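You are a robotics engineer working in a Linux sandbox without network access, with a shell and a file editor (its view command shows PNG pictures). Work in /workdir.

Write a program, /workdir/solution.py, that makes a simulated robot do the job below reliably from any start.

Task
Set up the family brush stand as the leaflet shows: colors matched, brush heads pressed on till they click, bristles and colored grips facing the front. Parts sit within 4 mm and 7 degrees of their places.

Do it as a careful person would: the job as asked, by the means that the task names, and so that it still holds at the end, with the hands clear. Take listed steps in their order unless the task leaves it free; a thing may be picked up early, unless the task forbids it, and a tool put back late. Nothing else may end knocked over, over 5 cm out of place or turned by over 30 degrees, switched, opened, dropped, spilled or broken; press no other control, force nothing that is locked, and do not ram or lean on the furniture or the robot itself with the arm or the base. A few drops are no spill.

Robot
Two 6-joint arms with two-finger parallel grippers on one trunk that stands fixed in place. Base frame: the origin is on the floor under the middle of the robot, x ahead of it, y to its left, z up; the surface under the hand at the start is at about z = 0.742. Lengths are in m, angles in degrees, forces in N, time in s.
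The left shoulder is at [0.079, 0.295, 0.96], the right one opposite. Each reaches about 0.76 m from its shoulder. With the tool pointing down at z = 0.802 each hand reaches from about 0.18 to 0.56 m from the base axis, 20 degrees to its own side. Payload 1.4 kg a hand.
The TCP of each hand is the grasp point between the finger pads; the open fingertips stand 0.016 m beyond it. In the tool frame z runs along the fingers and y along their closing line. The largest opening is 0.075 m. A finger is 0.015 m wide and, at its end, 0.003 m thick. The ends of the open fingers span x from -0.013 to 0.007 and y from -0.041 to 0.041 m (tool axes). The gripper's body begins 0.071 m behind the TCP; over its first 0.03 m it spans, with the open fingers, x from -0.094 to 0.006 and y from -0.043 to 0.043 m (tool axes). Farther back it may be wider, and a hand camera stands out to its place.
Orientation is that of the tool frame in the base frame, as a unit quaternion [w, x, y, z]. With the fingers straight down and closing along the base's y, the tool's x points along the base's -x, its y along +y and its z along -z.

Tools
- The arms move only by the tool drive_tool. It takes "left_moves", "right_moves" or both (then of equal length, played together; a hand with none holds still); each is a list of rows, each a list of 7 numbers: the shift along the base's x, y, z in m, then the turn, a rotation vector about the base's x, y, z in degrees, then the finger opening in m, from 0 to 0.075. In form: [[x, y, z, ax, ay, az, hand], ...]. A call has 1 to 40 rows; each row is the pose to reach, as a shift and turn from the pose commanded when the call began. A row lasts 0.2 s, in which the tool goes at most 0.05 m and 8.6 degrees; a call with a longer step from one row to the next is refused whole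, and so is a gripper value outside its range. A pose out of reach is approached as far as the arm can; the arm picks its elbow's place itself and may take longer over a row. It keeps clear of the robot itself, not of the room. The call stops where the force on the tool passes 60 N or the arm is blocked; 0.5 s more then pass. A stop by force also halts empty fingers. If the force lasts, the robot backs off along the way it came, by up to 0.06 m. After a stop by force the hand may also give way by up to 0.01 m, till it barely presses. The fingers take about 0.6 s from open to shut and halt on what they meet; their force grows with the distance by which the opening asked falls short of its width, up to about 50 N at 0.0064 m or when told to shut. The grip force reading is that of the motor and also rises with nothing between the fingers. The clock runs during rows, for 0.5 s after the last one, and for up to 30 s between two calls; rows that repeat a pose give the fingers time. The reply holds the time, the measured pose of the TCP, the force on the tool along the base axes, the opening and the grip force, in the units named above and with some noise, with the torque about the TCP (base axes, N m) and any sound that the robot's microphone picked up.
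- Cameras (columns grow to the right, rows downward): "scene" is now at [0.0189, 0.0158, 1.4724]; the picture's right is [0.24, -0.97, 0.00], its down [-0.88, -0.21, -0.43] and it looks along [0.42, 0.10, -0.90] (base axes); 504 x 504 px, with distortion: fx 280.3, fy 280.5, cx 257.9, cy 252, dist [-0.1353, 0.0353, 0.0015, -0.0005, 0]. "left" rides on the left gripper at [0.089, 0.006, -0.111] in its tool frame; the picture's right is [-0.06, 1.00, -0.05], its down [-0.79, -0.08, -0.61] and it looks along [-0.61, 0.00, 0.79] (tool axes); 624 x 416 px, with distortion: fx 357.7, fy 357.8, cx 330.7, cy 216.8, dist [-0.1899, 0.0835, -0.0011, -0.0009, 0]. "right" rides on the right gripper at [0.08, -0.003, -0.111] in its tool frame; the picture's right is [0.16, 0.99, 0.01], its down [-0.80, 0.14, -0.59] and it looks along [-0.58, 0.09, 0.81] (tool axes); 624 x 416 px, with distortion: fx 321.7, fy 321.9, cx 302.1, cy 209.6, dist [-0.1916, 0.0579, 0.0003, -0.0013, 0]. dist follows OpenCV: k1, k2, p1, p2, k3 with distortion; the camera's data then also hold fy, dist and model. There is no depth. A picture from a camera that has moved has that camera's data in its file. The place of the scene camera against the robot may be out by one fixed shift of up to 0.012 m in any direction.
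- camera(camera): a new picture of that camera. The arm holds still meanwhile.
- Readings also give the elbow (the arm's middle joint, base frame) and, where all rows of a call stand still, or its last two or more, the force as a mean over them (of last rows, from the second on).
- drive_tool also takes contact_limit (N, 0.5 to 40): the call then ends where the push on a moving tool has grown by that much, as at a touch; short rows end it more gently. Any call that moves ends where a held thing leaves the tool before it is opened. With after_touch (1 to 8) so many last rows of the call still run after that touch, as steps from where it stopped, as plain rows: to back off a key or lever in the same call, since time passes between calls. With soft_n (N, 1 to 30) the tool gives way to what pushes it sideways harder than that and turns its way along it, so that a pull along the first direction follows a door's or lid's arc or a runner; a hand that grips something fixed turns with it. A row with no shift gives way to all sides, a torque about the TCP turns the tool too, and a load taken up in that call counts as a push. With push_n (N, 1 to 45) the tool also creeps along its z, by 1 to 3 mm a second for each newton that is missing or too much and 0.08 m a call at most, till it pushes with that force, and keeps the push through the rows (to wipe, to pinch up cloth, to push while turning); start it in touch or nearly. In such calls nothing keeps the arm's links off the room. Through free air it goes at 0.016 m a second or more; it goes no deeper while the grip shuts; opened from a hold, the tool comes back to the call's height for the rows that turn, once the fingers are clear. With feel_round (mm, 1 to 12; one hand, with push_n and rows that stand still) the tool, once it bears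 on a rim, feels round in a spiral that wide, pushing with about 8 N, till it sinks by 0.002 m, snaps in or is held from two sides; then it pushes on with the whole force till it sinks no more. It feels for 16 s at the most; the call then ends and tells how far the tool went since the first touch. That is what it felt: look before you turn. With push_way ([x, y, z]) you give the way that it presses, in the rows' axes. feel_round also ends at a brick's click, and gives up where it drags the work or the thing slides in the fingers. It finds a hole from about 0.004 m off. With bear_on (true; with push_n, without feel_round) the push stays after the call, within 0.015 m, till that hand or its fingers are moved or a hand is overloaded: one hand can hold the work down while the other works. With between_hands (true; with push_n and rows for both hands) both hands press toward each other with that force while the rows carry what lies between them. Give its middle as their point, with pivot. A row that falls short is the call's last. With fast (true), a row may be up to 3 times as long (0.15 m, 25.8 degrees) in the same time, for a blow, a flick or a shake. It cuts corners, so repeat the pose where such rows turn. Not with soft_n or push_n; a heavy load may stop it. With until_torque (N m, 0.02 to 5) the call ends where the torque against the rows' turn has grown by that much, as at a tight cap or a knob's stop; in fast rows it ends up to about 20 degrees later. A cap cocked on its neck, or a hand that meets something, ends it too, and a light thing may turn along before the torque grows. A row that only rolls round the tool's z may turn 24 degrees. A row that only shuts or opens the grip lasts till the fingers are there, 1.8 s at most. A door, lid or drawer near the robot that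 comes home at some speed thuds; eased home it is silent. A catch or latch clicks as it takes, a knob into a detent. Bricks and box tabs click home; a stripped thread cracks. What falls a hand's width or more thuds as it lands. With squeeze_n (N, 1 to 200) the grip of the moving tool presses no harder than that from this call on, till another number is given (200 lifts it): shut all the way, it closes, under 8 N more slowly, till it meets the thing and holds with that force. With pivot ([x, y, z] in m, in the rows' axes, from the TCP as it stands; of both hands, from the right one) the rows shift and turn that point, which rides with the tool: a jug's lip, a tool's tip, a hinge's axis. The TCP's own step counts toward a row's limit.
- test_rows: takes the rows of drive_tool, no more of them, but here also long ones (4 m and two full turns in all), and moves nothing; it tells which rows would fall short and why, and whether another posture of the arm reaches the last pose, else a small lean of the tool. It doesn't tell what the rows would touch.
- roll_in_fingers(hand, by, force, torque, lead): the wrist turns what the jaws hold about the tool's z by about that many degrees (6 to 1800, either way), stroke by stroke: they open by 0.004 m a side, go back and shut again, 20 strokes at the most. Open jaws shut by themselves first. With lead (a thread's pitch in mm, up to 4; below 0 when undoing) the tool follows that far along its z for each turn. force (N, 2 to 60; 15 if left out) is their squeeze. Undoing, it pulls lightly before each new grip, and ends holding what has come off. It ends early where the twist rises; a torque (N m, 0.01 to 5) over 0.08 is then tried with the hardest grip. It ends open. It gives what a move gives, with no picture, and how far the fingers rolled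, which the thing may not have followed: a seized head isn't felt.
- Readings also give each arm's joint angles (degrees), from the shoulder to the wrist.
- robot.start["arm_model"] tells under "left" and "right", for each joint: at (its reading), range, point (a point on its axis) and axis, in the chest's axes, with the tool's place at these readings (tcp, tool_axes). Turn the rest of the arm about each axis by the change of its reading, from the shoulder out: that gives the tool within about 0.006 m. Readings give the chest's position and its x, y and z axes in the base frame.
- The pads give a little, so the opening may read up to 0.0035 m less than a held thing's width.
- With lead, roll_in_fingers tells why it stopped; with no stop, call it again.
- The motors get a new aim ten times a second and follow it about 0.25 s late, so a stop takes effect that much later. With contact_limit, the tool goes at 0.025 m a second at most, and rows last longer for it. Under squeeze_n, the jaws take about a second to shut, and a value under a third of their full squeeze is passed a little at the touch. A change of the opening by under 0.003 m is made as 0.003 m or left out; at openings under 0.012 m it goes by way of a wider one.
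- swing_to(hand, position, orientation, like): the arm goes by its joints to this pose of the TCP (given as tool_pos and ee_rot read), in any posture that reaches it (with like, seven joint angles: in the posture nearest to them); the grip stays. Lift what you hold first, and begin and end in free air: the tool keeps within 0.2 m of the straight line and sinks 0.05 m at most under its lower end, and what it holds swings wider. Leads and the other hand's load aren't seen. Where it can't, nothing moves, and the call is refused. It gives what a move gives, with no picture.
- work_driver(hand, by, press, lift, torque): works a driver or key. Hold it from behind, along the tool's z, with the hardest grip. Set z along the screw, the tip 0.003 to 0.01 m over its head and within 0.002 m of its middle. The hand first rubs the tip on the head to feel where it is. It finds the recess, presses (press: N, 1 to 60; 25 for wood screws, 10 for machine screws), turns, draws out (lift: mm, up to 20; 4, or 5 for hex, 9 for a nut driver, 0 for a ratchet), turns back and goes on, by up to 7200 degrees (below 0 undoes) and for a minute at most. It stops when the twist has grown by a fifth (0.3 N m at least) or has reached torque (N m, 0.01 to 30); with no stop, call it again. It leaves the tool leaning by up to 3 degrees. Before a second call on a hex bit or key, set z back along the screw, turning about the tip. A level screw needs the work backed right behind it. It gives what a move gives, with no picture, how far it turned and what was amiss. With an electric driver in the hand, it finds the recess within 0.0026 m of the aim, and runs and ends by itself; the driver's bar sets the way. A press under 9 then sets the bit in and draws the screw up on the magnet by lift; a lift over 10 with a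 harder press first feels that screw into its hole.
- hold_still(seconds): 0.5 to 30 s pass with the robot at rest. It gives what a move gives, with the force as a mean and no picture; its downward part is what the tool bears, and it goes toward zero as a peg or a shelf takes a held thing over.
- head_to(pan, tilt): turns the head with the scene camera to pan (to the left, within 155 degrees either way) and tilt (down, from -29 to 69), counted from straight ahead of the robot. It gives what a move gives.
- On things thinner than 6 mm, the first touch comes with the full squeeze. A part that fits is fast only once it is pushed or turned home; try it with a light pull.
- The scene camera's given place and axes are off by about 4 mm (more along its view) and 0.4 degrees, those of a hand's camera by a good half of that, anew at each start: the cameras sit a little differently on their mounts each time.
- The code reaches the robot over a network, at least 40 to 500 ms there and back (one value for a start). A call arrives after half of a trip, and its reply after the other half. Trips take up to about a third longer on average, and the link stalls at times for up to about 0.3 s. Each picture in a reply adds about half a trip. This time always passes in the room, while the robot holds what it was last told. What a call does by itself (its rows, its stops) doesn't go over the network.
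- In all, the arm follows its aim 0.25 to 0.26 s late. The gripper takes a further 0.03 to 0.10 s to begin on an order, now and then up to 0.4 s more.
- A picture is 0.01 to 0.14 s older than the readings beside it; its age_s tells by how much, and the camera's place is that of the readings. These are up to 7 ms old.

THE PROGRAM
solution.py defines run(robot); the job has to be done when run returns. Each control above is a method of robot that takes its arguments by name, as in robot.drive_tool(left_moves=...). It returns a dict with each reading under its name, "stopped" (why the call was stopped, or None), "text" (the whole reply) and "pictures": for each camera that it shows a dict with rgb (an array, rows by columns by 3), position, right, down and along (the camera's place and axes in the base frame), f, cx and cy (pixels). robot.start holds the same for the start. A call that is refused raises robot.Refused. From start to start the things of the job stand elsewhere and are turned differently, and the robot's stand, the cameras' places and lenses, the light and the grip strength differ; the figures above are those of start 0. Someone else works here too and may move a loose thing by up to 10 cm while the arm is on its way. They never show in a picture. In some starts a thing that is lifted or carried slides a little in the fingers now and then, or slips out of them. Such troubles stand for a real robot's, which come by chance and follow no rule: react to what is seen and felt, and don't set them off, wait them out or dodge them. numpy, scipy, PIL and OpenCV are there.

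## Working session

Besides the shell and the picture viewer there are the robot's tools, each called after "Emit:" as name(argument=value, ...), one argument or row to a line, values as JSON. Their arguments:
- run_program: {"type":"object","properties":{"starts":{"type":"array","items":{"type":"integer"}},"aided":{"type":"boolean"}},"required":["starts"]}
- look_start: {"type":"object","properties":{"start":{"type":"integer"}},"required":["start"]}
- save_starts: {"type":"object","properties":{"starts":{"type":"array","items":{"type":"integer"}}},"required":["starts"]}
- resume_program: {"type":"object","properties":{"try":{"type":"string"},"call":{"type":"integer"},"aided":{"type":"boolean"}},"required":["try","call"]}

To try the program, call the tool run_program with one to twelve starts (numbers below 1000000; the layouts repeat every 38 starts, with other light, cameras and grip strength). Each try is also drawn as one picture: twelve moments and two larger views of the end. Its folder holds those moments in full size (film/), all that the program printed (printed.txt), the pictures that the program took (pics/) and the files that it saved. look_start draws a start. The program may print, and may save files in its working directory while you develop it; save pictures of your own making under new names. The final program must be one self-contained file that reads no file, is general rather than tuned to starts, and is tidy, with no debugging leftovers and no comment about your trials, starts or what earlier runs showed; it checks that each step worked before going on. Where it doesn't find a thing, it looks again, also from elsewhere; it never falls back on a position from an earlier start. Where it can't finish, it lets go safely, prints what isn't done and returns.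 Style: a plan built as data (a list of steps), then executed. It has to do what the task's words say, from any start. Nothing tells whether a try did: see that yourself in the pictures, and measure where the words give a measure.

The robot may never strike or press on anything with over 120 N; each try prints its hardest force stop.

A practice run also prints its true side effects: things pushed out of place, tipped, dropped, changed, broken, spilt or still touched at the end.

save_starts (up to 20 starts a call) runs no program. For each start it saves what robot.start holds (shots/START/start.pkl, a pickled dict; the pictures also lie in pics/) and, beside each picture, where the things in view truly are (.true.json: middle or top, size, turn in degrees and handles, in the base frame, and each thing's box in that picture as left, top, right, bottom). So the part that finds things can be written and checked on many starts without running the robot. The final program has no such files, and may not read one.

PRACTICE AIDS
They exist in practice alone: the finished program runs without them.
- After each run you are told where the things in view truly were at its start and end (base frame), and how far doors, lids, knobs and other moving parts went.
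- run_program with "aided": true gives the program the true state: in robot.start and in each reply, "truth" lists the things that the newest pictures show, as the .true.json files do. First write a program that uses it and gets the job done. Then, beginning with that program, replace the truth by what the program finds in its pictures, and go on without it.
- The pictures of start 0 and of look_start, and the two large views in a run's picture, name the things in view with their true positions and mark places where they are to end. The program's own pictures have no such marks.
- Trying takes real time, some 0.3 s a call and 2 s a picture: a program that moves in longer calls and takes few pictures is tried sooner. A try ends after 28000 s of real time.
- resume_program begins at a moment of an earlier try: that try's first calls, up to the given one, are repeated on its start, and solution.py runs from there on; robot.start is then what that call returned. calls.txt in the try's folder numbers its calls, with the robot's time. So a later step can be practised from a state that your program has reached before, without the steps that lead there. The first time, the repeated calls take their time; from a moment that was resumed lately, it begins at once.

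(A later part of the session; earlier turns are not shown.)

```bash
cd /workdir; cat src/p8_planning.py
```

```text
# ---------------------------------------------------------------- planning

class Hold:
    """How a kind of thing is held, how deep it sits in its place and how much play it has there.

    heights maps those of the fingertips over the thing's foot to a cost. widths maps the hand's
    azimuth against the thing to the thing's width; a round thing has one width for all azimuths.
    """

    def __init__(self, heights, widths, squeeze, depth, play, bite=0, leans=(0,), room=8):
        self.heights, self.squeeze, self.bite, self.leans = heights, squeeze, bite, leans
        self.depth, self.play, self.room = depth, play, room
        self.widths = widths if isinstance(widths, dict) else dict.fromkeys(np.arange(0, 360, 7.5), widths)


HOLDS = {'floss': Hold({24: 0, 33: 2}, {0: 44, 90: 18, 180: 44, 270: 18}, squeeze=15, depth=12, play=0.8),
         'saucer': Hold({7.3: 0}, 56, squeeze=12, depth=5, play=0.5),
         'cup': Hold({56: 0}, 55, squeeze=10, depth=12, play=2, bite=3),
         'handle': Hold({55: 0, 72: 0, 88: 0}, 28, squeeze=30, depth=18, play=0.5, bite=6),
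         'ring': Hold({0.8: 0, 4.8: 10}, 18, squeeze=10, depth=30, play=0.4, leans=(0, 5, 10, 15)),
         'head': Hold({6: 0, 14: 3}, dict.fromkeys(range(0, 360, 6), 14), squeeze=25, depth=22, play=0.2, room=13)}
HOOK = Hold({4.2: 0}, 0, squeeze=10, depth=0, play=0, room=0)
PITCHES = np.arange(0, 91, 5)
# The cost of a head's grasp by the angle between its bristles and the fingers' faces. The head has ten sides:
# it may roll if it is held by two edges, and a finger turns it if it meets the bristles aslant.
ROLL_COSTS = {0: 2.5, 6: 2, 12: 0.6, 18: 0, 24: 0.6, 30: 3, 36: 14, 54: 14, 60: 6, 66: 3, 90: 2}
TRAVEL_ROOM, LIFT, HOVER = 28, 32, 14


def hand_balls(arm):
    """Rows of x, y, z, radius and finger side for balls that cover the hand, with its fingers shut."""
    balls = []
    for z in (15, 8, 0, -11.6, -22, -32, -42, -55, -69):
        back, thick = (np.interp(-z, -FINGER[:, 0], FINGER[:, k]) for k in (1, 2))
        radius = thick / 2
        for x in np.linspace(FINGER_FRONT - 0.6 * radius, back + 0.6 * radius, 3 if z > 5 else 5):
            balls += [(x, side * radius, min(z, 14), radius, side) for side in (1, -1)]
    balls += [(x, y, -86, 18, 0) for x in (-81, -56, -31, -6) for y in (-30, 0, 30)]
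    balls += [(-44, 0, z, 33, 0) for z in (-115, -140, -166, -195)]
    lens = carry(arm.camera.local(), [0, 0, -5])
    return np.array(balls + [(*lens, 20, 0)] + [(x, lens[1], -125, 13, 0) for x in (5, 30, 55)])


def thing_balls(thing, frame):
    """Balls that cover a thing at that pose."""
    if thing.height > 3 * thing.radius:
        points, radius = np.outer(np.linspace(thing.radius / 2, thing.height - thing.radius, 12), UP), thing.radius
    else:
        points, radius = on_round(*grid(np.arange(0, 360, 30), [thing.radius], [0, thing.height])), 0
    return np.c_[carry(frame, points), np.tile([radius, 0], (len(points), 1))]


def trunk_distance(points):
    """How far the points are from the robot's trunk and from its shoulders."""
    x, y, z = points[..., 0], np.abs(points[..., 1]), points[..., 2]
    trunk = np.maximum(np.maximum(x - 173, y - 440), z - 870)
    return np.minimum(trunk, np.maximum(np.hypot(x - 60, y - 300) - 75, z - 1030))


def clearance(world, tools, balls, gaps, ignore=None, over=None):
    """The least distance between the hand and anything else, for each of the tool's poses.

    With over, only what stands higher than that counts, and the rims of the trays.
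    """
    local = balls[:, :3] + np.multiply.outer(np.multiply.outer(gaps, balls[:, 4]), [0, 0.5, 0])
    points = carry(tools, local)
    room = points[..., 2] - (0 if over else world.table() + world.unknown_height(points))
    room = np.minimum(room, trunk_distance(points))
    for thing in world.located():
        if thing is not ignore and not thing.in_hand():
            frame = thing.pose()
            near = norm(points - thing.middle()) < np.hypot(1.42 * thing.radius, thing.height / 2) + 70
            inside = carry(inverse(frame), points[near])
            for solid in thing.bodies:
                rim = over and solid.colour == 'teal'
                if rim or not (over and upright(frame) and carry(frame @ solid.at, solid.high)[2] < over):
                    room[near] = np.minimum(room[near], solid.distance(inside, TRAY_RIM if rim else 0))
    return (room - balls[:, 3]).min(-1)


def viewpoint(world, arm, target, distance, azimuth, pitch):
    """The free pose of the tool that comes nearest to that view of the target, and how far it falls short."""
    farther, aside, steeper, roll = grid([0, -40, 20, 45, 80, 130, 200], np.arange(-180, 180, 12),
                                         np.arange(0, 71, 10) - pitch, [0, 50, -50, 100, -100])
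    sight = arm.camera.local() @ turn(0, 12.4)
    axes = aim(azimuth + aside, pitch + steeper) @ pose(axes=sight[:3, :3])
    tools = pose(target) @ axes @ turn(2, roll) @ shift(z=-distance - farther) @ inverse(sight)
    shortfall = (farther / 50) ** 2 + (aside / 30) ** 2 + (steeper / 20) ** 2 + np.abs(roll) / 30
    reached = np.nonzero(joint_margin(arm.solve(tools)) > 3)[0]
    for batch in np.array_split(reached[shortfall[reached].argsort()], 8):
        free = batch[clearance(world, tools[batch], hand_balls(arm), 75) > 22] if len(batch) else ()
        if len(free):
            return shortfall[free[0]], tools[free[0]]
    return np.inf, None


def route(world, arm, goal):
    """Joint angles to pass through on the way to goal, so that the hand keeps away from everything."""
    balls = np.vstack([hand_balls(arm)] + ([thing_balls(arm.held, arm.held.local())] if arm.held else []))
    ends = links(arm.side, [arm.q, goal])[-1]
    end_rooms = clearance(world, ends, balls, arm.gap)

    def cost(a, b):
        length = norm(np.subtract(b, a) * [9, 9, 6, 4, 3, 2])
        tools = links(arm.side, np.linspace(a, b, int(length / 18) + 3))[-1]
        from_ends = norm(tools[:, None, :3, 3] - ends[:, :3, 3])
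        wanted = np.minimum((end_rooms - 2 + 0.2 * from_ends).min(1), TRAVEL_ROOM)
        return length + 40 + 20 * max((wanted - clearance(world, tools, balls, arm.gap)).max(), 0) ** 2, length

    direct, length = cost(arm.q, goal)
    if direct < length + 100:
        return [goal]
    vias = []
    for tool in (ends[0], ends[1], links(arm.side, (arm.q + goal) / 2)[-1]):
        outward = unit((tool[:3, 3] - shoulder(arm.side)) * [1, 1, 0])
        for up, back, lean in zip(*grid([20, 70, 130, 200], [0, 70, 160], [0, 25])):
            q = arm.solve(nudge(tool, np.r_[up * UP - back * outward, lean * np.cross(outward, UP)]))
            if joint_margin(q) > 1:
                vias.append(q)
    leaving, arriving = ([cost(end, via)[0] for via in vias] for end in (arm.q, goal))
    choices = [(direct, [goal])] + [(a + b, [via, goal]) for a, b, via in zip(leaving, arriving, vias)]
    if min(total for total, _ in choices) > length + 500:
        heights = links(arm.side, vias)[-1][:, 2, 3] if vias else 0
        firsts, seconds = (np.argsort(costs - 3 * heights)[:7] for costs in (leaving, arriving))
        choices += [(leaving[i] + cost(vias[i], vias[j])[0] + arriving[j], [vias[i], vias[j], goal])
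                    for i in firsts for j in seconds]
    total, path = min(choices, key=lambda choice: choice[0])
    if total > length + 7000:
        raise Trouble('there is no free way for the hand')
    return path


class Grasps:
    """All the ways for an arm to hold a thing at a given pose, with a cost for each.

    The arrays run over azimuth (against the thing), pitch and height. With reverse, the hand
    comes from the thing's foot.
    """

    def __init__(self, world, arm, thing, frame, lift, reverse=False, hold=None):
        hold = hold or HOLDS[thing.kind]
        self.arm, self.thing, self.azimuths = arm, thing, np.array(list(hold.widths))
        azimuth, pitch, height = np.meshgrid(self.azimuths, PITCHES, list(hold.heights), indexing='ij')
        self.widths = np.array(list(hold.widths.values()))[:, None, None] + 0 * pitch
        self.openings = np.minimum(self.widths + 2 * hold.room, 75)
        self.grasps = (turn(2, azimuth) @ shift(hold.bite * np.sin(pitch * RAD), 0, height + 8 * reverse)
                       @ turn(0, 180 * reverse) @ aim(0, pitch)
                       @ shift(-np.interp(pitch, [0, 45], [1.4, 6.4]), 0, -FINGER[0, 0]))
        self.backs = np.minimum((thing.radius + 22) / np.sin(np.maximum(pitch, 1) * RAD),
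                                (thing.height - height + max(hold.depth, 22)) / np.cos(pitch * RAD))
        tools = frame @ self.grasps
        stations = np.array([tools, tools @ shift(z=-self.backs / 2), tools @ shift(z=-self.backs), shift(z=lift) @ tools])
        angles = arm.solve(stations)
        self.costs = np.full(pitch.shape, np.inf)
        chosen = (joint_margin(angles).min(0) > 1.5) & (np.abs(tools[..., 2, 1]) < 0.3) & (tools[..., 2, 2] < 0.05)
        if chosen.any():
            self.costs[chosen] = (self.tightness(world, frame, stations[:, chosen], chosen)
                                  + self.awkwardness(angles[:, chosen]) + self.blindness(world, frame, tools[chosen]))
        self.costs += list(hold.heights.values()) + ((pitch - 20) / 50) ** 2
        if not upright(frame):      # both fingertips have to stay over the table
            self.costs += (tools[..., 2, 1] * self.openings / 2) ** 2
        self.rolling = (thing.kind == 'head') * np.interp(np.abs(wrap(azimuth + 90, 180)), *zip(*ROLL_COSTS.items()))
        for failure in thing.failures:
            self.costs += 6 * (norm(norm(tools[..., :3, :3] - failure[:3, :3])) < 0.45)

    def tightness(self, world, frame, stations, chosen):
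        """The cost of coming near other things, or of pinching one of them too."""
        thing, balls, gaps = self.thing, hand_balls(self.arm), self.openings[chosen]
        tips, body = (balls[:, 2] > -5) & (balls[:, 4] != 0), balls[balls[:, 4] == 0]
        roots = balls[~tips & (balls[:, 4] != 0)]
        floor = frame[2, 3] if upright(frame) else world.table() + world.support(frame[:3, 3])
        rooms = [clearance(world, station, balls[~tips], gaps, thing) for station in stations]
        rooms += [clearance(world, stations[0], balls[tips], gaps - less, thing, floor + 5.5) + less / 8
                  for less in np.outer([0, 0.5, 1], gaps - self.widths[chosen])]
        rooms += [2.5 * (clearance(world, stations[0], roots, self.widths[chosen], thing, floor + 5.5) - 1.5)]
        rooms += [(solid.distance(carry(self.grasps[chosen], body[:, :3])) - body[:, 3]).min(1) + 3
                  for solid in thing.bodies]
        room = np.min(rooms, 0)
        return np.where(room > 0.5, 60 / np.clip(room, 0.5, 16) ** 1.5, np.inf)

    @staticmethod
    def awkwardness(angles):
        """The cost of joints near their ends, of a stretched arm and of a bent wrist."""
        stretch, bend = np.maximum(65 - angles[..., 2].min(0), 0), (angles[0, :, 4] - 90) / 55
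        return 6 / joint_margin(angles).min(0) + (stretch / 15) ** 2 + bend ** 2 + bend ** 4 + (angles[0, :, 5] / 90) ** 2

    def blindness(self, world, frame, tools):
        """The cost of holding the thing so that the camera does not see it, or what is under it."""
        camera = self.arm.camera
        below = carry(inverse(tools @ camera.local()) @ frame, [-HOLDS[self.thing.kind].depth * UP])[:, 0]
        sight = np.linspace([*camera.local()[:3, 3], 0, 0], [0, 0, FINGER[0, 0], 0, 0], 10)[2:-2]
        hidden = 1 - clearance(world, tools, sight, 0, self.thing, frame[2, 3] + 20) / 10
        return 5 * np.clip((-below[:, 1] / below[:, 2] - camera.scope) / 0.2, 0, 1) + 6 * np.clip(hidden, 0, 1)

    def best(self, costs):
        return self.pick(np.unravel_index(costs.argmin(), costs.shape))

    def pick(self, index):
        return Grasp(self.arm, self.grasps[index], self.widths[index], self.backs[index], self.openings[index])


class Grasp:
    """The tool's pose in the thing's frame, the thing's width, and the length and opening of the approach."""

    def __init__(self, arm, tool, width, back, opening):
        self.arm, self.tool, self.width, self.back, self.opening = arm, tool, width, back, opening


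class Transfers:
    """The best ways to carry a thing between two poses, one for each turn that it may be left with."""

    def __init__(self, thing, here, there):
        self.here, self.turns = here, here.azimuths
        self.costs, self.picks = np.full(len(self.turns), np.inf), {}
        for k in np.nonzero(here.widths[:, 0, 0] == here.widths[0, 0, 0])[0]:
            arrival = np.roll(there.costs + there.rolling, -k, 0)
            for lean in HOLDS[thing.kind].leans:
                skip = lean // PITCHES[1]
                costs = here.costs[:, :len(PITCHES) - skip] + arrival[:, skip:] + 0.9 * lean
                if costs.min() < self.costs[k]:
                    self.costs[k], self.picks[k] = costs.min(), (np.unravel_index(costs.argmin(), costs.shape), lean)

    def pick(self, k):
        """The grasp, and the thing's pose against its goal at the end."""
        index, lean = self.picks[k]
        azimuth = self.turns[index[0]]
        return self.here.pick(index), turn(2, azimuth + self.turns[k]) @ turn(1, -lean) @ turn(2, -azimuth)


def turning_cost(thing, angles):
    left = np.abs(wrap(angles, SYMMETRY[thing.kind])) if thing.kind in SYMMETRY else 0 * angles
    return np.where(left > 1, np.inf if thing.kind == 'floss' else 3.5 + left / 25, 0)


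def inland(world, points):
    """How far each point lies inside the area that the trays and the stand span, where the table is sure to be."""
    corners = [carry(thing.pose(), thing.bodies[-1].high * np.c_[(*grid([1, -1], [1, -1], [0]),)])[:, :2]
               for thing in world.located() if thing.kind in ('tray', 'stand')]
    hull = cv2.convexHull(np.vstack(corners).astype(np.float32))
    return np.array([cv2.pointPolygonTest(hull, (x, y), True) for x, y, _ in points])


def free_spots(world, thing):
    """Level places with room for the thing; the roomiest come first."""
    others, spots = [other for other in world.located() if other is not thing], []
    places = np.c_[(*grid(np.arange(200, 650, 15), np.arange(-500, 500, 15), [world.table()]),)]
    for place in places[inland(world, places) > thing.radius + 10]:
        levels = world.support(place + on_round(np.arange(0, 360, 60), thing.radius + 20, 0))
        if not np.ptp(levels) and levels[0] < DECK:
            spot = place + levels[0] * UP
            room = min(solid.distance(carry(inverse(other.pose()), spot + 10 * UP)) for other in others
                       for solid in other.bodies[:-1 if other.kind == 'tray' else None])
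            spots += [(room, spot)] * int(room > thing.radius + 20)
    apart = []
    for _, spot in sorted(spots, key=lambda item: -item[0]):
        if all(norm(spot - other) > 65 for other in apart):
            apart.append(spot)
    return apart


def standing_poses(world, thing):
    return [pose(place) @ turn(2, angle) for place in free_spots(world, thing)
            for angle in range(0, 180, 20 if thing.kind == 'floss' else 180)]


def lying_poses(world, thing):
    """Free poses to lay a fallen thing down in, so that it can be taken from another side."""
    poses, balls = [], thing_balls(thing, np.eye(4))
    for place in [] if upright(thing.pose()) else free_spots(world, thing):
        for frame in pose(place) @ turn(2, np.arange(0, 360, 45)) @ lying(thing):
            points = carry(frame, balls[:, :3])
            if (not np.ptp(world.support(points)) and inland(world, points).min() > 15
                    and clearance(world, frame, balls, 0, thing, place[2] + 5.5) > 8):
                poses.append(frame)
    return poses[::len(poses) // 60 + 1]


class Stop:
    """A pose of a thing on its way. onward is the cost of the rest of the way, for each turn that it may have there."""

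    def __init__(self, world, thing, frame, lift=LIFT):
        self.thing, self.frame, self.onward = thing, frame, np.inf
        self.grasps = {(arm, reverse): Grasps(world, arm, thing, frame, lift, reverse)
                       for arm in world.arms.values() for reverse in {False, not upright(frame)}}

    def ways(self, stops):
        """For each stop and way to hold the thing: the costs by its turn here and by what is added, and the transfers."""
        for stop in stops:
            for key in self.grasps.keys() & stop.grasps.keys():
                if max(self.grasps[key].costs.min(), stop.grasps[key].costs.min(), np.min(stop.onward)) < np.inf:
                    transfers = Transfers(self.thing, self.grasps[key], stop.grasps[key])
                    turns = np.arange(len(transfers.turns))
                    yield transfers.costs + stop.onward.take(turns[:, None] + turns, mode='wrap'), transfers, stop


def plan_carry(world, thing, goal):
    """How to carry the thing toward goal: the grasp, the ending, and the spot to set it down at first, if any."""
    start, end = Stop(world, thing, thing.pose()), Stop(world, thing, goal, HOLDS[thing.kind].depth + HOVER)
    end.onward = turning_cost(thing, np.array(list(HOLDS[thing.kind].widths)))
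    # A head has to stand somewhere first, to be turned the right way.
    stops = [end] if upright(start.frame) or thing.kind != 'head' else []
    options = list(start.ways(stops))
    for poses, following in ((standing_poses, [end]), (lying_poses, stops)):
        if min((costs[0].min() for costs, _, _ in options), default=np.inf) > (16 if poses is standing_poses else 45):
            added = [Stop(world, thing, frame) for frame in poses(world, thing)]
            for stop in added:
                for costs, _, _ in stop.ways(following):
                    stop.onward = np.minimum(stop.onward, costs.min(1) + 5)
            stops += added
            options += start.ways(added)
    costs, transfers, stop = min(options, key=lambda option: option[0][0].min(), default=([[np.inf]], None, None))
    if np.min(costs[0]) == np.inf:
        raise Trouble(f'neither hand can bring the {thing.name} to its place')
    return *transfers.pick(costs[0].argmin()), None if stop is end else stop.frame


def plan_stroke(world, thing, angle):
    """The best grasp to turn a thing in its place toward angle, and how far it can turn it."""
    way, best = int(np.sign(angle)), (0, None, 0)
    for arm in world.arms.values():
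        grasps = Grasps(world, arm, thing, thing.pose(), 3)
        costs, step = grasps.costs, grasps.azimuths[1]
        for count in range(1, int(abs(angle) / step) + 2):
            costs = np.maximum(costs, np.roll(grasps.costs, -way * count, 0))
            amount = min(count * step, abs(angle))
            worth = 1 / np.ceil(abs(angle) / amount) / ((costs + grasps.rolling).min() + 4)
            if worth > best[0]:
                best = (worth, grasps.best(costs + grasps.rolling), way * amount)
    if not best[1]:
        raise Trouble(f'neither hand can turn the {thing.name}')
    return best[1:]


def plan_draw(world, ring):
    """For a ring that is too hemmed in to be gripped: how to hook it, and the shift that frees it."""
    start, middle = ring.pose(), np.array([[0, 0, ring.height / 2, ring.radius, 0]])
    arm = min(world.arms.values(), key=lambda arm: norm(ring.place() - shoulder(arm.side)))
    options = [(min(Grasps(world, either, ring, start, LIFT).costs.min() for either in (arm, arm.other)), None, None)]
    if options[0][0] > 12:
        hooks = Grasps(world, arm, ring, start, LIFT, hold=HOOK)
        for way in on_round(*grid(np.arange(0, 360, 15), [14, 28], [0])):
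            frames = shift(*np.linspace(0, way, 6).T) @ start
            rooms = clearance(world, frames, middle, 0, ring, start[2, 3] + 3)
            if rooms.min() > min(rooms[0] - 0.5, 3):
                costs = np.maximum(hooks.costs, Grasps(world, arm, ring, frames[-1], LIFT, hold=HOOK).costs)
                costs += ((PITCHES[:, None] - 40) / 4) ** 2
                grip = Grasps(world, arm, ring, frames[-1], LIFT).costs.min()
                options.append((5 + costs.min() / 3 + norm(way) / 30 + grip, hooks.best(costs), way))
    return min(options, key=lambda option: option[0])[1:]
```

```bash
cd /workdir; cat src/p7_world.py
```

```text
# ---------------------------------------------------------------- the world

RANKS = ('stand', 'tray', 'leaflet', 'cup', 'handle', 'floss', 'ring', 'head', 'saucer')
SCENERY = ('tray', 'leaflet')
DRIFT = [0.04, 0.04, 0, 0, 0, 0.02]
CREEP = [0.06, 0.06, 0.06, 0.08, 0.08, 0.08]
STIRRED = np.array([3, 3, 0.1, 0.1, 0.1, 4])
SLID = np.array([3, 0.15, 3, 0.3, 4, 0.3])
SLIPS = [(8, 0.2, 0), (0, 0.7, 0), (2, 0.7, 11), (2, 0.7, -11), (8, 2, 0)]
ROCKED = np.array([0.5, 0.5, 0.1, 0.3, 0.3, 4])
MOVED_BY = 130
# How well a thing has to match to count as found, and to be followed from picture to picture.
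FIND_MERIT = dict(zip(RANKS, (1.45, 1.15, 1.6, 1.7, 1.5, 1.75, 1.95, 1.65, 1.45)))
FOLLOW_MERIT, FAINT_MERIT, HELD_MERIT = 1.15, 0.95, 0.85
# A held thing looks alike in all pictures, so the errors in its distance do not average out.
HELD_VAGUENESS = np.array([1, 1, 8, 1, 1, 1])


class World:
    """The robot and what it knows of the things on the table."""

    def __init__(self, robot):
        self.robot, self.state = robot, Filter()
        self.arms = {side: Arm(robot, self.state, side) for side in SIDES}
        self.arms['left'].other, self.arms['right'].other = self.arms['right'], self.arms['left']
        self.overview = Camera(self.state, 'scene', robot.start['pictures']['scene'])
        self.table_slot = self.state.add([8], 742)
        self.things, self.fingers = [], Thing(self.state, 'fingers')
        self.fingers.put(np.eye(4), np.zeros(6))

    def add(self, kind, colour=None):
        self.things.append(Thing(self.state, kind, colour))
        return self.things[-1]

    def named(self, *names):
        return [thing for name in names for thing in self.things if name in (thing.name, thing.kind)]

    def located(self):
        return sorted((t for t in self.things if t.located()), key=lambda t: (t.in_hand(), RANKS.index(t.kind)))

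    def table(self):
        return self.state.x[self.table_slot[0]]

    def unknown_height(self, points):
        """How high the things whose places are not known may stand at these points."""
        heights = 0
        for thing in self.things:
            if not thing.located() and thing.kind not in SCENERY:
                near = thing.base is None or norm(points[..., :2] - thing.place()[:2]) < thing.radius + MOVED_BY
                foot = thing.place()[2] - self.table() if thing.seated() else TRAY_FLOOR
                heights = np.maximum(heights, near * (foot + thing.height))
        return heights

    def furnish(self, tray, kind):
        """Gives a tray its collars or pegs, on the side where the things of that kind stand."""
        if np.median([carry(inverse(tray.pose()), thing.place())[1] for thing in self.named(kind)]) < 0:
            tray.base = tray.base @ turn(2, 180)
        tray.set_shape(fittings(kind) + shape('tray', None))

    def rest(self, thing):
        """Tells the filter that the thing stands square on what is under it, if it seems to.

        A head may stand a little higher, on the foot of a peg.
        """
        frame, spread = thing.pose(), 2 if thing.kind == 'head' else 0
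        height = self.table() + spread + (self.support(frame[:3, 3]) if thing.radius < 50 else 0)
        errors = difference(shift(*frame[:2, 3], height) @ turn(2, yaw(frame)), frame)[2:5]
        if thing.radius > 50 or abs(errors[0]) < 2.5 + spread and tilt(frame) < 3:
            rows = thing.rows()[2:5] - self.state.pick(self.table_slot, np.eye(3)[:, :1])
            self.state.tell(rows, errors, [0.1 + spread, 0.1, 0.1] if thing.radius < 50 else [0.05, 0.02, 0.02])

    def shoot(self, camera):
        return self.develop(camera, self.robot.camera(camera=camera.name)['pictures'][camera.name])

    def develop(self, camera, data):
        """Prepares a picture. The first ones of the empty fingers tell how the camera sits on its hand."""
        picture, arm = camera.receive(data), camera.arm
        if arm and not arm.held and arm.gap > 18 and camera.finger_views < 4:
            fingers = self.fingers
            fingers.solids, fingers.holder = finger_edges(arm.gap), arm
            view, rows = camera.view(fingers)
            match = Match(picture, fingers.solids, view, self.state.covariance(rows), [], 1.6)
            if match.good:
                self.absorb(picture, fingers, match)
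                camera.finger_views += 1
        if arm:
            camera.block_fingers(picture)
        return picture

    def screens(self, camera, thing, frame):
        """The solids that may hide the thing from the camera if it is at frame."""
        back, result = inverse(camera.pose()), []
        sight = carry(back @ frame, [0, 0, thing.height / 2])
        for other in self.located():
            view = back @ other.pose()
            middle = carry(view, [0, 0, other.height / 2])
            aside = norm(middle - sight * np.clip(middle @ sight / (sight @ sight), 0, 1))
            if other is not thing and other.kind != 'leaflet' and aside < sum(
                    np.hypot(t.radius, t.height / 2) for t in (thing, other)):
                result += [(solid, view) for solid in other.bodies]
        if thing.kind == 'handle' and not thing.holder and upright(frame):
            result.append((HOLDER, back @ frame))
        return result

    def match(self, picture, thing):
        view, rows = picture.camera.view(thing)
        solids = thing.solids if thing.doubt() < 12 else thing.bodies
        screens = self.screens(picture.camera, thing, thing.pose())
        least = HELD_MERIT if thing.in_hand() else FIND_MERIT[thing.kind] - 0.3
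        follow = min(least, FAINT_MERIT if thing.kind == 'saucer' else FOLLOW_MERIT)
        return Match(picture, solids, view, self.state.covariance(rows), screens, (follow, least),
                     HELD_VAGUENESS if thing.in_hand() else 1)

    def match_widely(self, picture, thing, match, anchored):
        """Tries whether the thing, or the hand with the camera, has moved more than expected."""
        state, arm, before = self.state, picture.camera.arm, self.state.P.copy()
        scale = [1, 1, 0, 0, 0, 0.3] if thing.radius > 50 else [1, 1, 1, 1, 1, 4 if thing.kind == 'head' else 1]
        thing.loosen(ROCKED if thing.seated() else STIRRED * scale)
        if arm and not anchored:
            state.loosen(arm.slack, 3 * SLACK)
        return self.rematch(picture, thing, match, 0.25, before)

    def match_slid(self, picture, thing, match):
        """Tries whether the thing has slid or swung in the fingers."""
        size = np.clip(thing.height / 60, 0.2, 1)
        for drop, scale, swing in SLIPS[:1 if match.quality > 0.85 else None]:
            before, base, plain = self.state.P.copy(), thing.base, match
            thing.let_slide(scale * SLID * [size, 1, size, 1, 1, 1], size * drop, swing)
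            match = self.rematch(picture, thing, match, 0.33 if scale > 0.2 else 0.22, before)
            if match is plain:
                thing.base = base
        return match

    def rematch(self, picture, thing, match, gain, before):
        """Keeps the loosened filter only if it gives a match that is better by gain."""
        wider = self.match(picture, thing)
        needed = max(match.merit + (gain if match.surprise < 30 else -0.05), FOLLOW_MERIT)
        needed += wider.surprise * (1 - wider.quality) / 50
        if wider.good and wider.count > max(0.5 * match.count, 25) and wider.merit > needed:
            return wider
        self.state.P = before
        return match

    def absorb(self, picture, thing, match):
        """Tells the filter of a match. A tray's outline is vague, and a head's says little about its turn."""
        state, start = self.state, match.start
        trust = np.eye(6) * (0.15 if thing.kind == 'tray' and picture.camera.arm else 1)
        if thing.kind == 'head':
            axis = np.r_[0, 0, 0, 12 * start[:3, 2]]
            trust = np.linalg.inv(np.eye(6) + match.information @ np.outer(axis, axis))
        x, P = state.x.copy(), state.P
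        for _ in range(2):
            view, rows = picture.camera.view(thing)
            curved = difference(view, start) - rows @ (state.x - x)
            state.x, state.P = x, P
            state.update(rows, trust @ match.information, trust @ (match.pull - match.information @ curved))

    def take_in(self, picture, thing, match):
        """Absorbs a match and reads the marks that tell which way the thing faces.

        A held thing keeps its frame, because the hand's way has been planned for that frame.
        """
        self.absorb(picture, thing, match)
        reader = {'handle': self.read_grip, 'head': self.read_tufts, 'floss': self.read_label}.get(thing.kind)
        if reader and not thing.in_hand():
            reader(picture, thing, match)

    def study(self, picture):
        """Fits everything that the picture should show. Returns the match for each such thing."""
        matches, anchored = {}, False
        for thing in self.located():
            middle = carry(inverse(picture.camera.pose()), thing.middle())
            if thing.kind == 'leaflet' or middle[2] < 0.3 * norm(middle) or picture.camera.arm and norm(middle) > 520:
                continue
            thing.loosen(CREEP if thing.in_hand() else DRIFT)
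            match = self.match(picture, thing)
            if match.count < 14:
                continue
            if thing.in_hand():
                match = self.match_slid(picture, thing, match)
            elif (match.quality < 0.7 or not match.good) and match.share > 0.3:
                match = self.match_widely(picture, thing, match, anchored)
            if match.good:
                self.take_in(picture, thing, match)
                anchored |= thing.kind != 'tray' and match.count > 100
            clear = match.good or match.quality < 0.5 or not thing.seated()
            if clear and picture.camera.arm and match.share > 0.5 and match.count > 30:
                thing.seen, thing.missed = thing.seen + match.good, 0 if match.good else thing.missed + 1
            matches[thing] = match
        return matches

    def coat(self, picture, handle, view, paint, heights):
        """How much of the paint the handle shows at each angle, and how much of the handle is in sight there."""
        points = on_round(ROUND[:, None], 14.1, np.array(heights))
        eye = inverse(view)[:3, 3]
        pixels = picture.project(carry(view, points))
        shown = picture.shows(pixels) & ((unit((eye - points)[..., :2]) * unit(points[..., :2])).sum(-1) > 0.35)
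        for solid, frame in self.screens(picture.camera, handle, picture.camera.pose() @ view):
            back = inverse(frame)
            shown[shown] = ~solid.hides(carry(back @ view, points[shown]), back[:3, 3])
        return (sample(paint, pixels) * shown).mean(1), shown.mean(1)

    def colour_of(self, picture, thing, view):
        """The colour of the ring or handle that is seen there, if it is clear."""
        if thing.kind == 'ring':
            pixels = picture.project(carry(view, on_round(ROUND[::8], 7.3, thing.height)))
            amounts = [sample(picture.paint(colour), pixels).sum() for colour in COLOURS]
        else:
            amounts = [max(self.coat(picture, thing, view, paint, heights)[0].sum()
                           for heights in ([BAND - 2], [BAND], [BAND + 2], GRIP_HEIGHTS))
                       for paint in map(picture.tinted, COLOURS)]
        first, second = np.sort(amounts)[:0:-1]
        return COLOURS[np.argmax(amounts)] if first > 3 + 2 * second else None

    def read_grip(self, picture, handle, match):
        """Turns the handle's frame to where its coloured grip is, or must be since it is nowhere else."""
        paint, shown = self.coat(picture, handle, match.view, picture.grip_like(handle.colour), GRIP_HEIGHTS)
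        handle.votes += paint - 0.4 * shown - 0.3 * shown * handle.votes
        fits = (np.abs(wrap(ROUND[:, None] - ROUND)) < GRIP_ANGLE) @ handle.votes
        likely = ROUND[fits > fits.max() - 0.6]
        if handle.doubt() > 7 or fits[np.abs(wrap(ROUND)) < 10].max() < fits.max() - 3:
            likely = wrap(likely - ROUND[fits.argmax()])
            steps = fits.argmax() + round(likely.mean() / ROUND[1])
            handle.votes = np.roll(handle.votes, -steps)
            handle.face(steps * ROUND[1], 5 + likely.std())
        elif paint.sum() > 8 and norm(match.view[:3, 3]) < 330:
            handle.readings += 1

    def read_bristles(self, picture, head):
        """Tries all the ways that a head may face, and keeps the one that fits best."""
        view, rows = picture.camera.view(head)
        covariance = self.state.covariance(rows) + both(view) @ np.diag(np.square([1, 1, 1, 0, 0, 15])) @ both(view).T
        screens = self.screens(picture.camera, head, head.pose())
        match = max((Match(picture, head.solids, view @ turn(2, angle), covariance, screens, FOLLOW_MERIT)
                     for angle in range(0, 360, 30)), key=lambda match: (match.good, match.merit))
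        if match.good:
            head.face(yaw(inverse(view) @ match.view), 6)
            head.loosen([0.5, 0.5, 0.5, 0, 0, 0])
            head.readings, match = 0, self.match(picture, head)
        if match.good:
            self.take_in(picture, head, match)

    def read_tufts(self, picture, head, match):
        """Measures a head's turn by the stripes that its tufts make when they are seen from above."""
        view, angle = picture.camera.view(head)[0], 0
        eye = inverse(view)[:3, 3] - BRUSH[:3, 3]
        if norm(eye) > 230 or eye[2] < 0.55 * norm(eye) or match.share < 0.6:
            return
        slopes = [cv2.Scharr(picture.smooth, -1, *order) for order in ((1, 0), (0, 1))]
        side = on_round(*grid(ROUND, [5.6], np.linspace(4.6, 8.6, 9)))
        for _ in range(2):
            frame = view @ turn(2, angle) @ BRUSH
            points = carry(frame, side[(unit(inverse(frame)[:3, 3] - side) * unit(side * [1, 1, 0])).sum(1) > 0.45])
            pixels, angles = picture.project(points), angle + np.arange(-25, 25, 0.25)
            gradients = np.stack([sample(slope, pixels) for slope in slopes], -1)
            ways = unit(picture.project(points + (view @ turn(2, angles))[:, None, :3, 1]) - pixels)
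            misfits = (np.einsum('anj,ncj->anc', ways, gradients) ** 2).sum((1, 2))
            angle = angles[misfits.argmin()]
        if picture.shows(pixels).all() and misfits.min() < 0.045 * (gradients ** 2).sum() and abs(angle) < 25:
            if (head.readings or head.seated()) and abs(angle) < 5:
                self.state.tell(head.turn_row(), [angle], [1.2])
                head.readings += 1
            else:
                head.face(angle, 1.5)
                head.readings = 1

    def read_label(self, picture, floss, match):
        """Turns the frame of a floss box that may have tumbled, so that the lettering is at its top."""
        facing = unit(inverse(match.view)[:3, 3])[0]
        if not floss.holder and abs(facing) > 0.4 and match.share > 0.95:
            word = np.c_[(*grid([9 * np.sign(facing)], np.arange(-14, 15), np.arange(30, 36)),)]
            turns = shift(z=floss.height / 2) @ turn(0, [0, 90, 180, 270]) @ shift(z=-floss.height / 2)
            paleness = -sample(picture.hsv[1].copy(), picture.project(carry(match.view @ turns, word))).mean(1)
            if paleness.max() > paleness[0] + 0.03:
                floss.base = floss.base @ turns[paleness.argmax()]
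                floss.loosen([2, 2, 2, 1, 1, 1])

    def support(self, places):
        """How high over the table the surface is at a place, or at each of many."""
        heights = np.zeros(np.shape(places)[:-1])
        for thing in self.located():
            if thing.kind in ('stand', 'tray'):
                over = thing.bodies[-1].distance(carry(inverse(thing.pose()), places) * [1, 1, 0] + 3 * UP) < 0
                heights = np.maximum(heights, over * (DECK if thing.kind == 'stand' else TRAY_FLOOR))
        return heights

    def guesses(self, picture, thing, centre, radius, fallen):
        """The poses of the upright or fallen thing near centre that fit the picture best, and how coarse they are."""
        eye, centre = picture.camera.pose(), np.r_[centre[:2], self.table()]
        pixel, size = norm(centre - eye[:3, 3]) / picture.focal[0], thing.radius + fallen * thing.height / 12
        blur = 1 if size < 6 * pixel else 2 if size < 20 * pixel else 4
        step, tile = 1.3 * blur * pixel, 0.2 * pixel * picture.focal[0]
        if fallen:
            posture, size, period = lying(thing), max(thing.radius, thing.height / 2), 360
        else:
            posture, period = np.eye(4), 0 if thing.kind in ('handle', 'head') else SYMMETRY.get(thing.kind, 0)
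        angles = np.linspace(-90, period - 90, int(period * RAD * size / step / 1.5) + 1, endpoint=False)
        if thing.kind == 'leaflet':
            angles = np.arange(-130, -49, 5)
        cells = np.arange(-tile / 2, tile / 2, step)
        moves = np.c_[(*grid(cells, cells, [0]),)]
        tiles, found = np.arange(-(radius // tile) - 1, radius // tile + 2) * tile, []
        for place in centre + np.c_[(*grid(tiles, tiles, [0]),)]:
            spot = carry(inverse(eye) @ pose(place) @ posture, thing.height / 2 * UP)
            if (norm(place - centre) > radius + tile / 2 or spot[2] < 60 or picture.camera.arm and norm(spot) > 500
                    or (np.abs(picture.project(spot) - picture.size / 2) > picture.size / 2 + 20).any()):
                continue
            levels = self.support(place + moves) * (thing.radius < 50)
            for angle in angles:
                frame = pose(place) @ turn(2, angle) @ posture
                view, shifts = inverse(eye) @ frame, moves + np.outer(levels, UP)
                outline = Outline(picture, thing.bodies, view, cropped=False)
                scores = outline.scores(view, np.c_[shifts @ eye[:3, :3], 0 * shifts], blur, 60)
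                for _ in range(2):
                    best = shifts[scores.argmax()]
                    found.append((scores.max(), pose(best) @ frame))
                    scores[norm(shifts - best) < 15] = -1
        found = [frame for _, frame in sorted(found, key=lambda item: -item[0])[:150] if self.has_room(thing, frame)]
        rise, lean = (10, 7) if fallen else (0.5, 0.2) if thing.base is None or thing.radius > 50 else (2, 3)
        return found[:6], [step, step, rise, lean, lean, 0.5 * period / len(angles)]

    def has_room(self, thing, frame):
        for other in self.located():
            spot = carry(inverse(other.pose()), frame[:3, 3])
            if other.kind == 'leaflet' and spot[1] > 0 and abs(spot[0]) < 330:
                return False
            alike = other.kind == thing.kind or not {thing.kind, other.kind} & {'stand', *SCENERY}
            if other is not thing and alike and abs(spot[2]) < 20 and norm(spot) < 8 + 0.55 * (thing.radius + other.radius):
                return False
        return True

    def belongs_to_stand(self, eye, thing, match):
        """Whether the match is in line with one of the stand's sockets, which resemble some of the parts."""
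        beyond = carry(eye, 3 * carry(match.view, match.outline.rows[:, :3]))
        for stand in self.located():
            if stand.kind == 'stand' and thing.kind not in SCENERY:
                back = inverse(stand.pose())
                hidden = [solid.hides(carry(back, beyond), carry(back, eye[:3, 3])) for solid in stand.bodies]
                return np.any(hidden, 0).mean() > 0.5 and match.quality < 0.8
        return False

    def candidates(self, picture, thing, centre, radius, fallen):
        """Matches the thing at each of the best guesses."""
        frames, sigmas = self.guesses(picture, thing, centre, radius, fallen)
        eye = picture.camera.pose()
        for frame in frames:
            screens, view = self.screens(picture.camera, thing, frame), inverse(eye) @ frame
            axis = np.r_[0, 0, 0, view[:3, 2]] * (30 if thing.kind == 'head' else 0)
            covariance = both(eye).T @ np.diag(np.square(sigmas)) @ both(eye) + np.outer(axis, axis)
            for angle in range(0, 360, 90 if thing.kind == 'head' else 360):
                yield Match(picture, thing.bodies, view @ turn(2, angle), covariance, screens, FIND_MERIT[thing.kind])

    def find(self, picture, thing, centre, radius):
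        """Looks for a thing whose place is not known. A part that has got lost may also have fallen over."""
        eye, matches = picture.camera.pose(), list(self.candidates(picture, thing, centre, radius, False))
        if thing.base is not None and thing.height > 0.6 * thing.radius and thing.kind not in SCENERY:
            matches += self.candidates(picture, thing, centre, radius, True)
        for match in sorted(matches, key=lambda match: -match.merit - 0.15 * upright(eye @ match.view)):
            if (match.good and match.share > 0.55 and self.has_room(thing, eye @ match.view)
                    and not self.belongs_to_stand(eye, thing, match)
                    and (not thing.colour or self.colour_of(picture, thing, match.view) == thing.colour)):
                thing.put(eye @ match.view, [25, 25, 12, 10, 10, 10])
                thing.seen = int(bool(picture.camera.arm))
                self.rest(thing)
                self.take_in(picture, thing, match)
                return match
        return None
```

```bash
cd /workdir; cat tmp/dev.py | head -150; ls runs | tail -22; df -h /workdir | tail -1
```

```text
import sys, pickle, time, traceback
np.set_printoptions(precision=2, suppress=True, linewidth=220)
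class Spy:
    def __init__(s, robot):
        s.r=robot; s.start=dict(robot.start); s.now=[]; s.t=0
        if len(s.start.get('pictures',{}))<3: s.start['pictures']=pickle.load(open('/workdir/shots/0/start.pkl','rb'))['pictures']
        s.Refused=robot.Refused; s.log=[('start',{},robot.start)]; s.keep(robot.start); s.last=None
    def keep(s,o):
        s.now=o.get('truth',[]); s.t=o.get('time_s',s.t)
    def __getattr__(s,name):
        def call(**kw):
            o=s.last=getattr(s.r,name)(**kw); s.log.append((name,kw,{**o,'pictures':list(o.get('pictures',()))})); s.keep(o)
            for l in o['text'].splitlines():
                if any(k in l.lower() for k in('sound','click','thud','heard','slip','microphone')): print('   ##',len(s.log)-1,l[:200])
            if o.get('stopped'): print('   ## stopped',len(s.log)-1,o['stopped'])
            return o
        return call
    def dump(s): pickle.dump(s.log,open('calls.pkl','wb'))
KIND={'stand':'stand','tray':'tray','handle':'handle','head':'head','ring':'ring','saucer':'saucer','cup':'cup','box':'floss'}
def true_of(t,truth):
    c=[x for x in truth if 'size' in x and KIND.get(x['name'].split()[-1])==t.kind and (not t.colour or x['name'].startswith(t.colour))]
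    return min(c,key=lambda x:norm(true_pose(x)[:3,3]-t.place())) if c and t.base is not None else None
def nearest(w,t,truth):
    x=true_of(t,truth)
    return np.r_[t.middle()-true_pose(x)[:3,3]-(x['foot_top_z'][1]-x['foot_top_z'][0])*500*UP,wrap(yaw(t.pose())-x['yaw'],SYMMETRY[t.kind]) if t.kind in SYMMETRY else 0] if x else None
def true_pose(t):
    k=KIND.get(t['name'].split()[-1]); T=pose(np.r_[t['centre'][:2],t['foot_top_z'][0]]*1000)@turn(2,t['yaw'])
    return T@shift(0,1.5) if k=='head' else T
def from_truth(w,truth,noise=3):
    for t in truth:
        k=KIND.get(t['name'].split()[-1])
        if not k or 'size' not in t: continue
        c=t['name'].split()[0]; th=w.add(k,c if c in COLOURS else None); T=true_pose(t); th.true=t
        lv=0.03 if k in('stand','tray') else 0.2
        th.put(T,[noise,noise,20,lv,lv,2])
        z0=[x for x in truth if 'stand' in x['name']][0]['foot_top_z'][0]
        w.state.x[w.table_slot]=z0*1000
        w.rest(th)
def overlay(w,pic,matches,name=None,S=2):
    im=cv2.resize(pic.rgb[...,::-1].astype(np.uint8),None,fx=S,fy=S,interpolation=cv2.INTER_CUBIC)
    cs,_=cv2.findContours(cv2.resize(pic.blocked,None,fx=S,fy=S).astype(np.uint8),cv2.RETR_LIST,cv2.CHAIN_APPROX_SIMPLE); cv2.drawContours(im,cs,-1,(0,255,255),1)
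    for t,m in matches.items():
        if hasattr(m,'outline'):
            for u in m.outline.lay(m.view)[0]: cv2.circle(im,tuple(int(k) for k in ((u+.5)*S-.5)*8),8,(255,0,255) if m.good else (0,0,255),-1,cv2.LINE_AA,3)
    if pic.camera.arm: im=im[::-1,::-1].copy()
    if name: cv2.putText(im,name,(5,25),0,0.8,(0,255,255),2); cv2.imwrite(name+'.jpg',im,[1,80])
    return im
def brief(ms): return ' '.join(f"{t.name.replace(' ','')}{'' if m.good else '!'}({m.count},{m.quality:.2f},{m.score:.2f},{m.surprise:.0f})" for t,m in ms.items())
def fmt(v): return '['+' '.join(f'{x:.1f}' for x in v)+']' if v is not None else '-'
Plain=Worker
class Debug(Plain):
    def __init__(s,robot):
        global K; K=s
        sys.stdout=open('out.txt','w',buffering=1); s.spy=Spy(robot); s.focus=[]; s.seat=None; s.seen={}; super().__init__(s.spy); w=s.world
        shoot,find,widely=w.shoot,w.find,w.rematch
        def shoot2(cam):
            snap=snapshot(w,s); p=shoot(cam); pickle.dump((snap,s.spy.last['pictures'][cam.name],cam.name,s.spy.now),open(f's{s.n():03d}.pkl','wb'))
            for x in s.spy.now:
                if 'size' in x and x['name']!='brush head': s.seen[x['name']]=x
                elif 'size' in x: s.seen[tuple(np.round(np.array(x['centre'])*40))]=x
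            return p
        def find2(p,t,*a,**k):
            m=find(p,t,*a,**k)
            if m: print('   found',s.n(),t.name,f'{m.merit:.2f}',fmt(t.place()),fmt(nearest(w,t,s.spy.now)))
            return m
        def widely2(p,t,m,*a):
            r=widely(p,t,m,*a)
            if r is not m and t.kind!='tray': print('    wide',t.name,f'{m.merit:.2f},{m.surprise:.0f}->{r.merit:.2f}',fmt(difference(r.view,r.start)))
            return r
        w.shoot,w.find,w.rematch=shoot2,find2,widely2
    def n(s): return len(s.spy.log)-1
    def look(s,arm):
        ms=super().look(arm); f=[t for t in s.focus if t.base is not None]
        print('   ',s.n(),arm.side[0],brief({t:m for t,m in ms.items() if t in f or not m.good and m.share>.5 and m.count>30 and t.kind!='tray'}),*[fmt(nearest(s.world,t,s.spy.now)) for t in f],s.rel())
        return ms
    def rel(s):
        if len(s.focus)<2: return ''
        t,b=s.focus; r='est'+fmt(difference(t.pose(),s.seat.pose())); x,y=true_of(t,s.spy.now),true_of(b,s.spy.now)
        if x and y: r+=' true'+fmt(difference(true_pose(x),true_pose(y)@s.seat.offset)[[0,1,2,5]])+f" tilt {x['tilt']},{y['tilt']}"
        return r
    def survey(s):
        super().survey(); print('SURVEY',s.n(),*[f"{t.name.replace(' ','')}{t.seen}{fmt(nearest(s.world,t,list(s.seen.values())))}" for t in s.world.things])
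    def grasp(s,t,g):
        s.focus=[t]; print(' grasp',s.n(),t.name,g.arm.side,'pitch',round(np.arccos(-g.tool[2,2])/RAD),'z',round(g.tool[2,3]),'q',fmt(g.arm.solve(t.pose()@g.tool)),f'doubt {t.doubt():.1f}'); super().grasp(t,g)
        print('   gap',round(g.arm.gap,1),'in hand',fmt(difference(inverse(t.local()),g.tool)))
    def insert(s,t,seat):
        s.focus=[t,seat.bearer]; s.seat=seat; print(' insert',s.n(),t.name,f'ending {yaw(seat.offset):.0f},{tilt(seat.offset):.0f}'); return super().insert(t,seat)
    def sink(s,t,seat,h,*a,**k):
        r=super().sink(t,seat,h,*a,**k)
        if not r: print('  BLOCKED',s.n(),t.name,f'{seat.height(t):.1f} for {h}')
        return r
    def reach(s,t,g):
        if not g.width: s.focus=[t]; print(' hook',s.n(),t.name,g.arm.side,round(np.arccos(-g.tool[2,2])/RAD))
        return super().reach(t,g)
    def twist(s,t,a): print(' twist',s.n(),t.name,round(a,1)); return super().twist(t,a)
    def stand_on(s,t,p): print(' stand_on',s.n(),t.name,fmt(p[:3,3])); return super().stand_on(t,p)
    def inspect(s,t,*a,**k):
        s.focus=[t]; print('  inspect',t.name,f'doubt {t.doubt():.1f}'); return super().inspect(t,*a,**k)
    def work_on(s,t,seat):
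        try: r=super().work_on(t,seat)
        except Trouble as e: print('TROUBLE',s.n(),e,[f.name for f in traceback.extract_tb(e.__traceback__)][1:]); raise
        if r: s.focus=[t,seat.bearer]; s.seat=seat; print('DONE',s.n(),f'{s.spy.t:.0f}s',t.name,s.rel()); s.focus=[]
        return r
Worker=Debug; plain_run=run
def run(robot):
    try:
        if 'SNAP' in globals():
            Worker(robot); load_into(K.world,pickle.load(open('/workdir/runs/'+SNAP+'.pkl','rb'))[0],K)
        globals().get('experiment',plain_run)(robot)
    except Exception: traceback.print_exc(file=sys.stdout); raise
    finally: K.spy.dump()

def plain(o): return {k:(v.copy() if isinstance(v,np.ndarray) else v) for k,v in vars(o).items() if isinstance(v,(np.ndarray,int,float,str,bool,np.number,np.bool_)) or v is None}
def snapshot(w,k=None):
    d=dict(state=plain(w.state),w=plain(w),ov=plain(w.overview),arms={s:(plain(a),plain(a.camera)) for s,a in w.arms.items()},things=[(plain(t),t.holder and (t.holder.side if isinstance(t.holder,Arm) else w.things.index(t.holder)),len(t.solids)) for t in w.things])
    if k: d['seats']={w.things.index(t):(w.things.index(s.bearer),s.offset) for t,s in k.seats.items()}; d['parked']=[a.side for a in k.parked]; g=k.last_grasp; d['grasp']=g and (g.arm.side,g.tool,g.width,g.back,g.opening)
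    return d
def load_into(w,d,k=None):
    for p,h,*n in d['things']:
        t=w.add(p['kind'],p['colour']); t.known=True; vars(t).update({k:v for k,v in p.items() if k not in('radius','height')})
        if t.kind=='tray' and n and n[0]>1: t.set_shape(fittings('handle' if n[0]==4 else 'head')+shape('tray',None))
    vars(w.state).update(d['state']); vars(w).update(d['w']); vars(w.overview).update(d['ov'])
    for s,(a,c) in d['arms'].items(): vars(w.arms[s]).update(a); vars(w.arms[s].camera).update(c)
    for t,(p,h,*_) in zip(w.things,d['things']):
        if h in w.arms: t.holder=w.arms[h]; t.holder.held=t
        elif h is not None: t.holder=w.things[h]
    if k:
        k.seats={w.things[t]:Seat(w.things[b],o) for t,(b,o) in d['seats'].items()}; k.parked={w.arms[s] for s in d['parked']}; g=d['grasp']; k.last_grasp=g and Grasp(w.arms[g[0]],*(*g[1:],g[2]+16)[:4])
036_start9
037_start31
038_start11
038_start15
038_start16
038_start17
038_start18
038_start19
038_start20
038_start21
038_start22
038_start23
039_start24
039_start25
039_start27
039_start28
039_start29
039_start30
039_start33
039_start34
039_start35
039_start36
/dev/vda        252G   23G   59G  28% /
```

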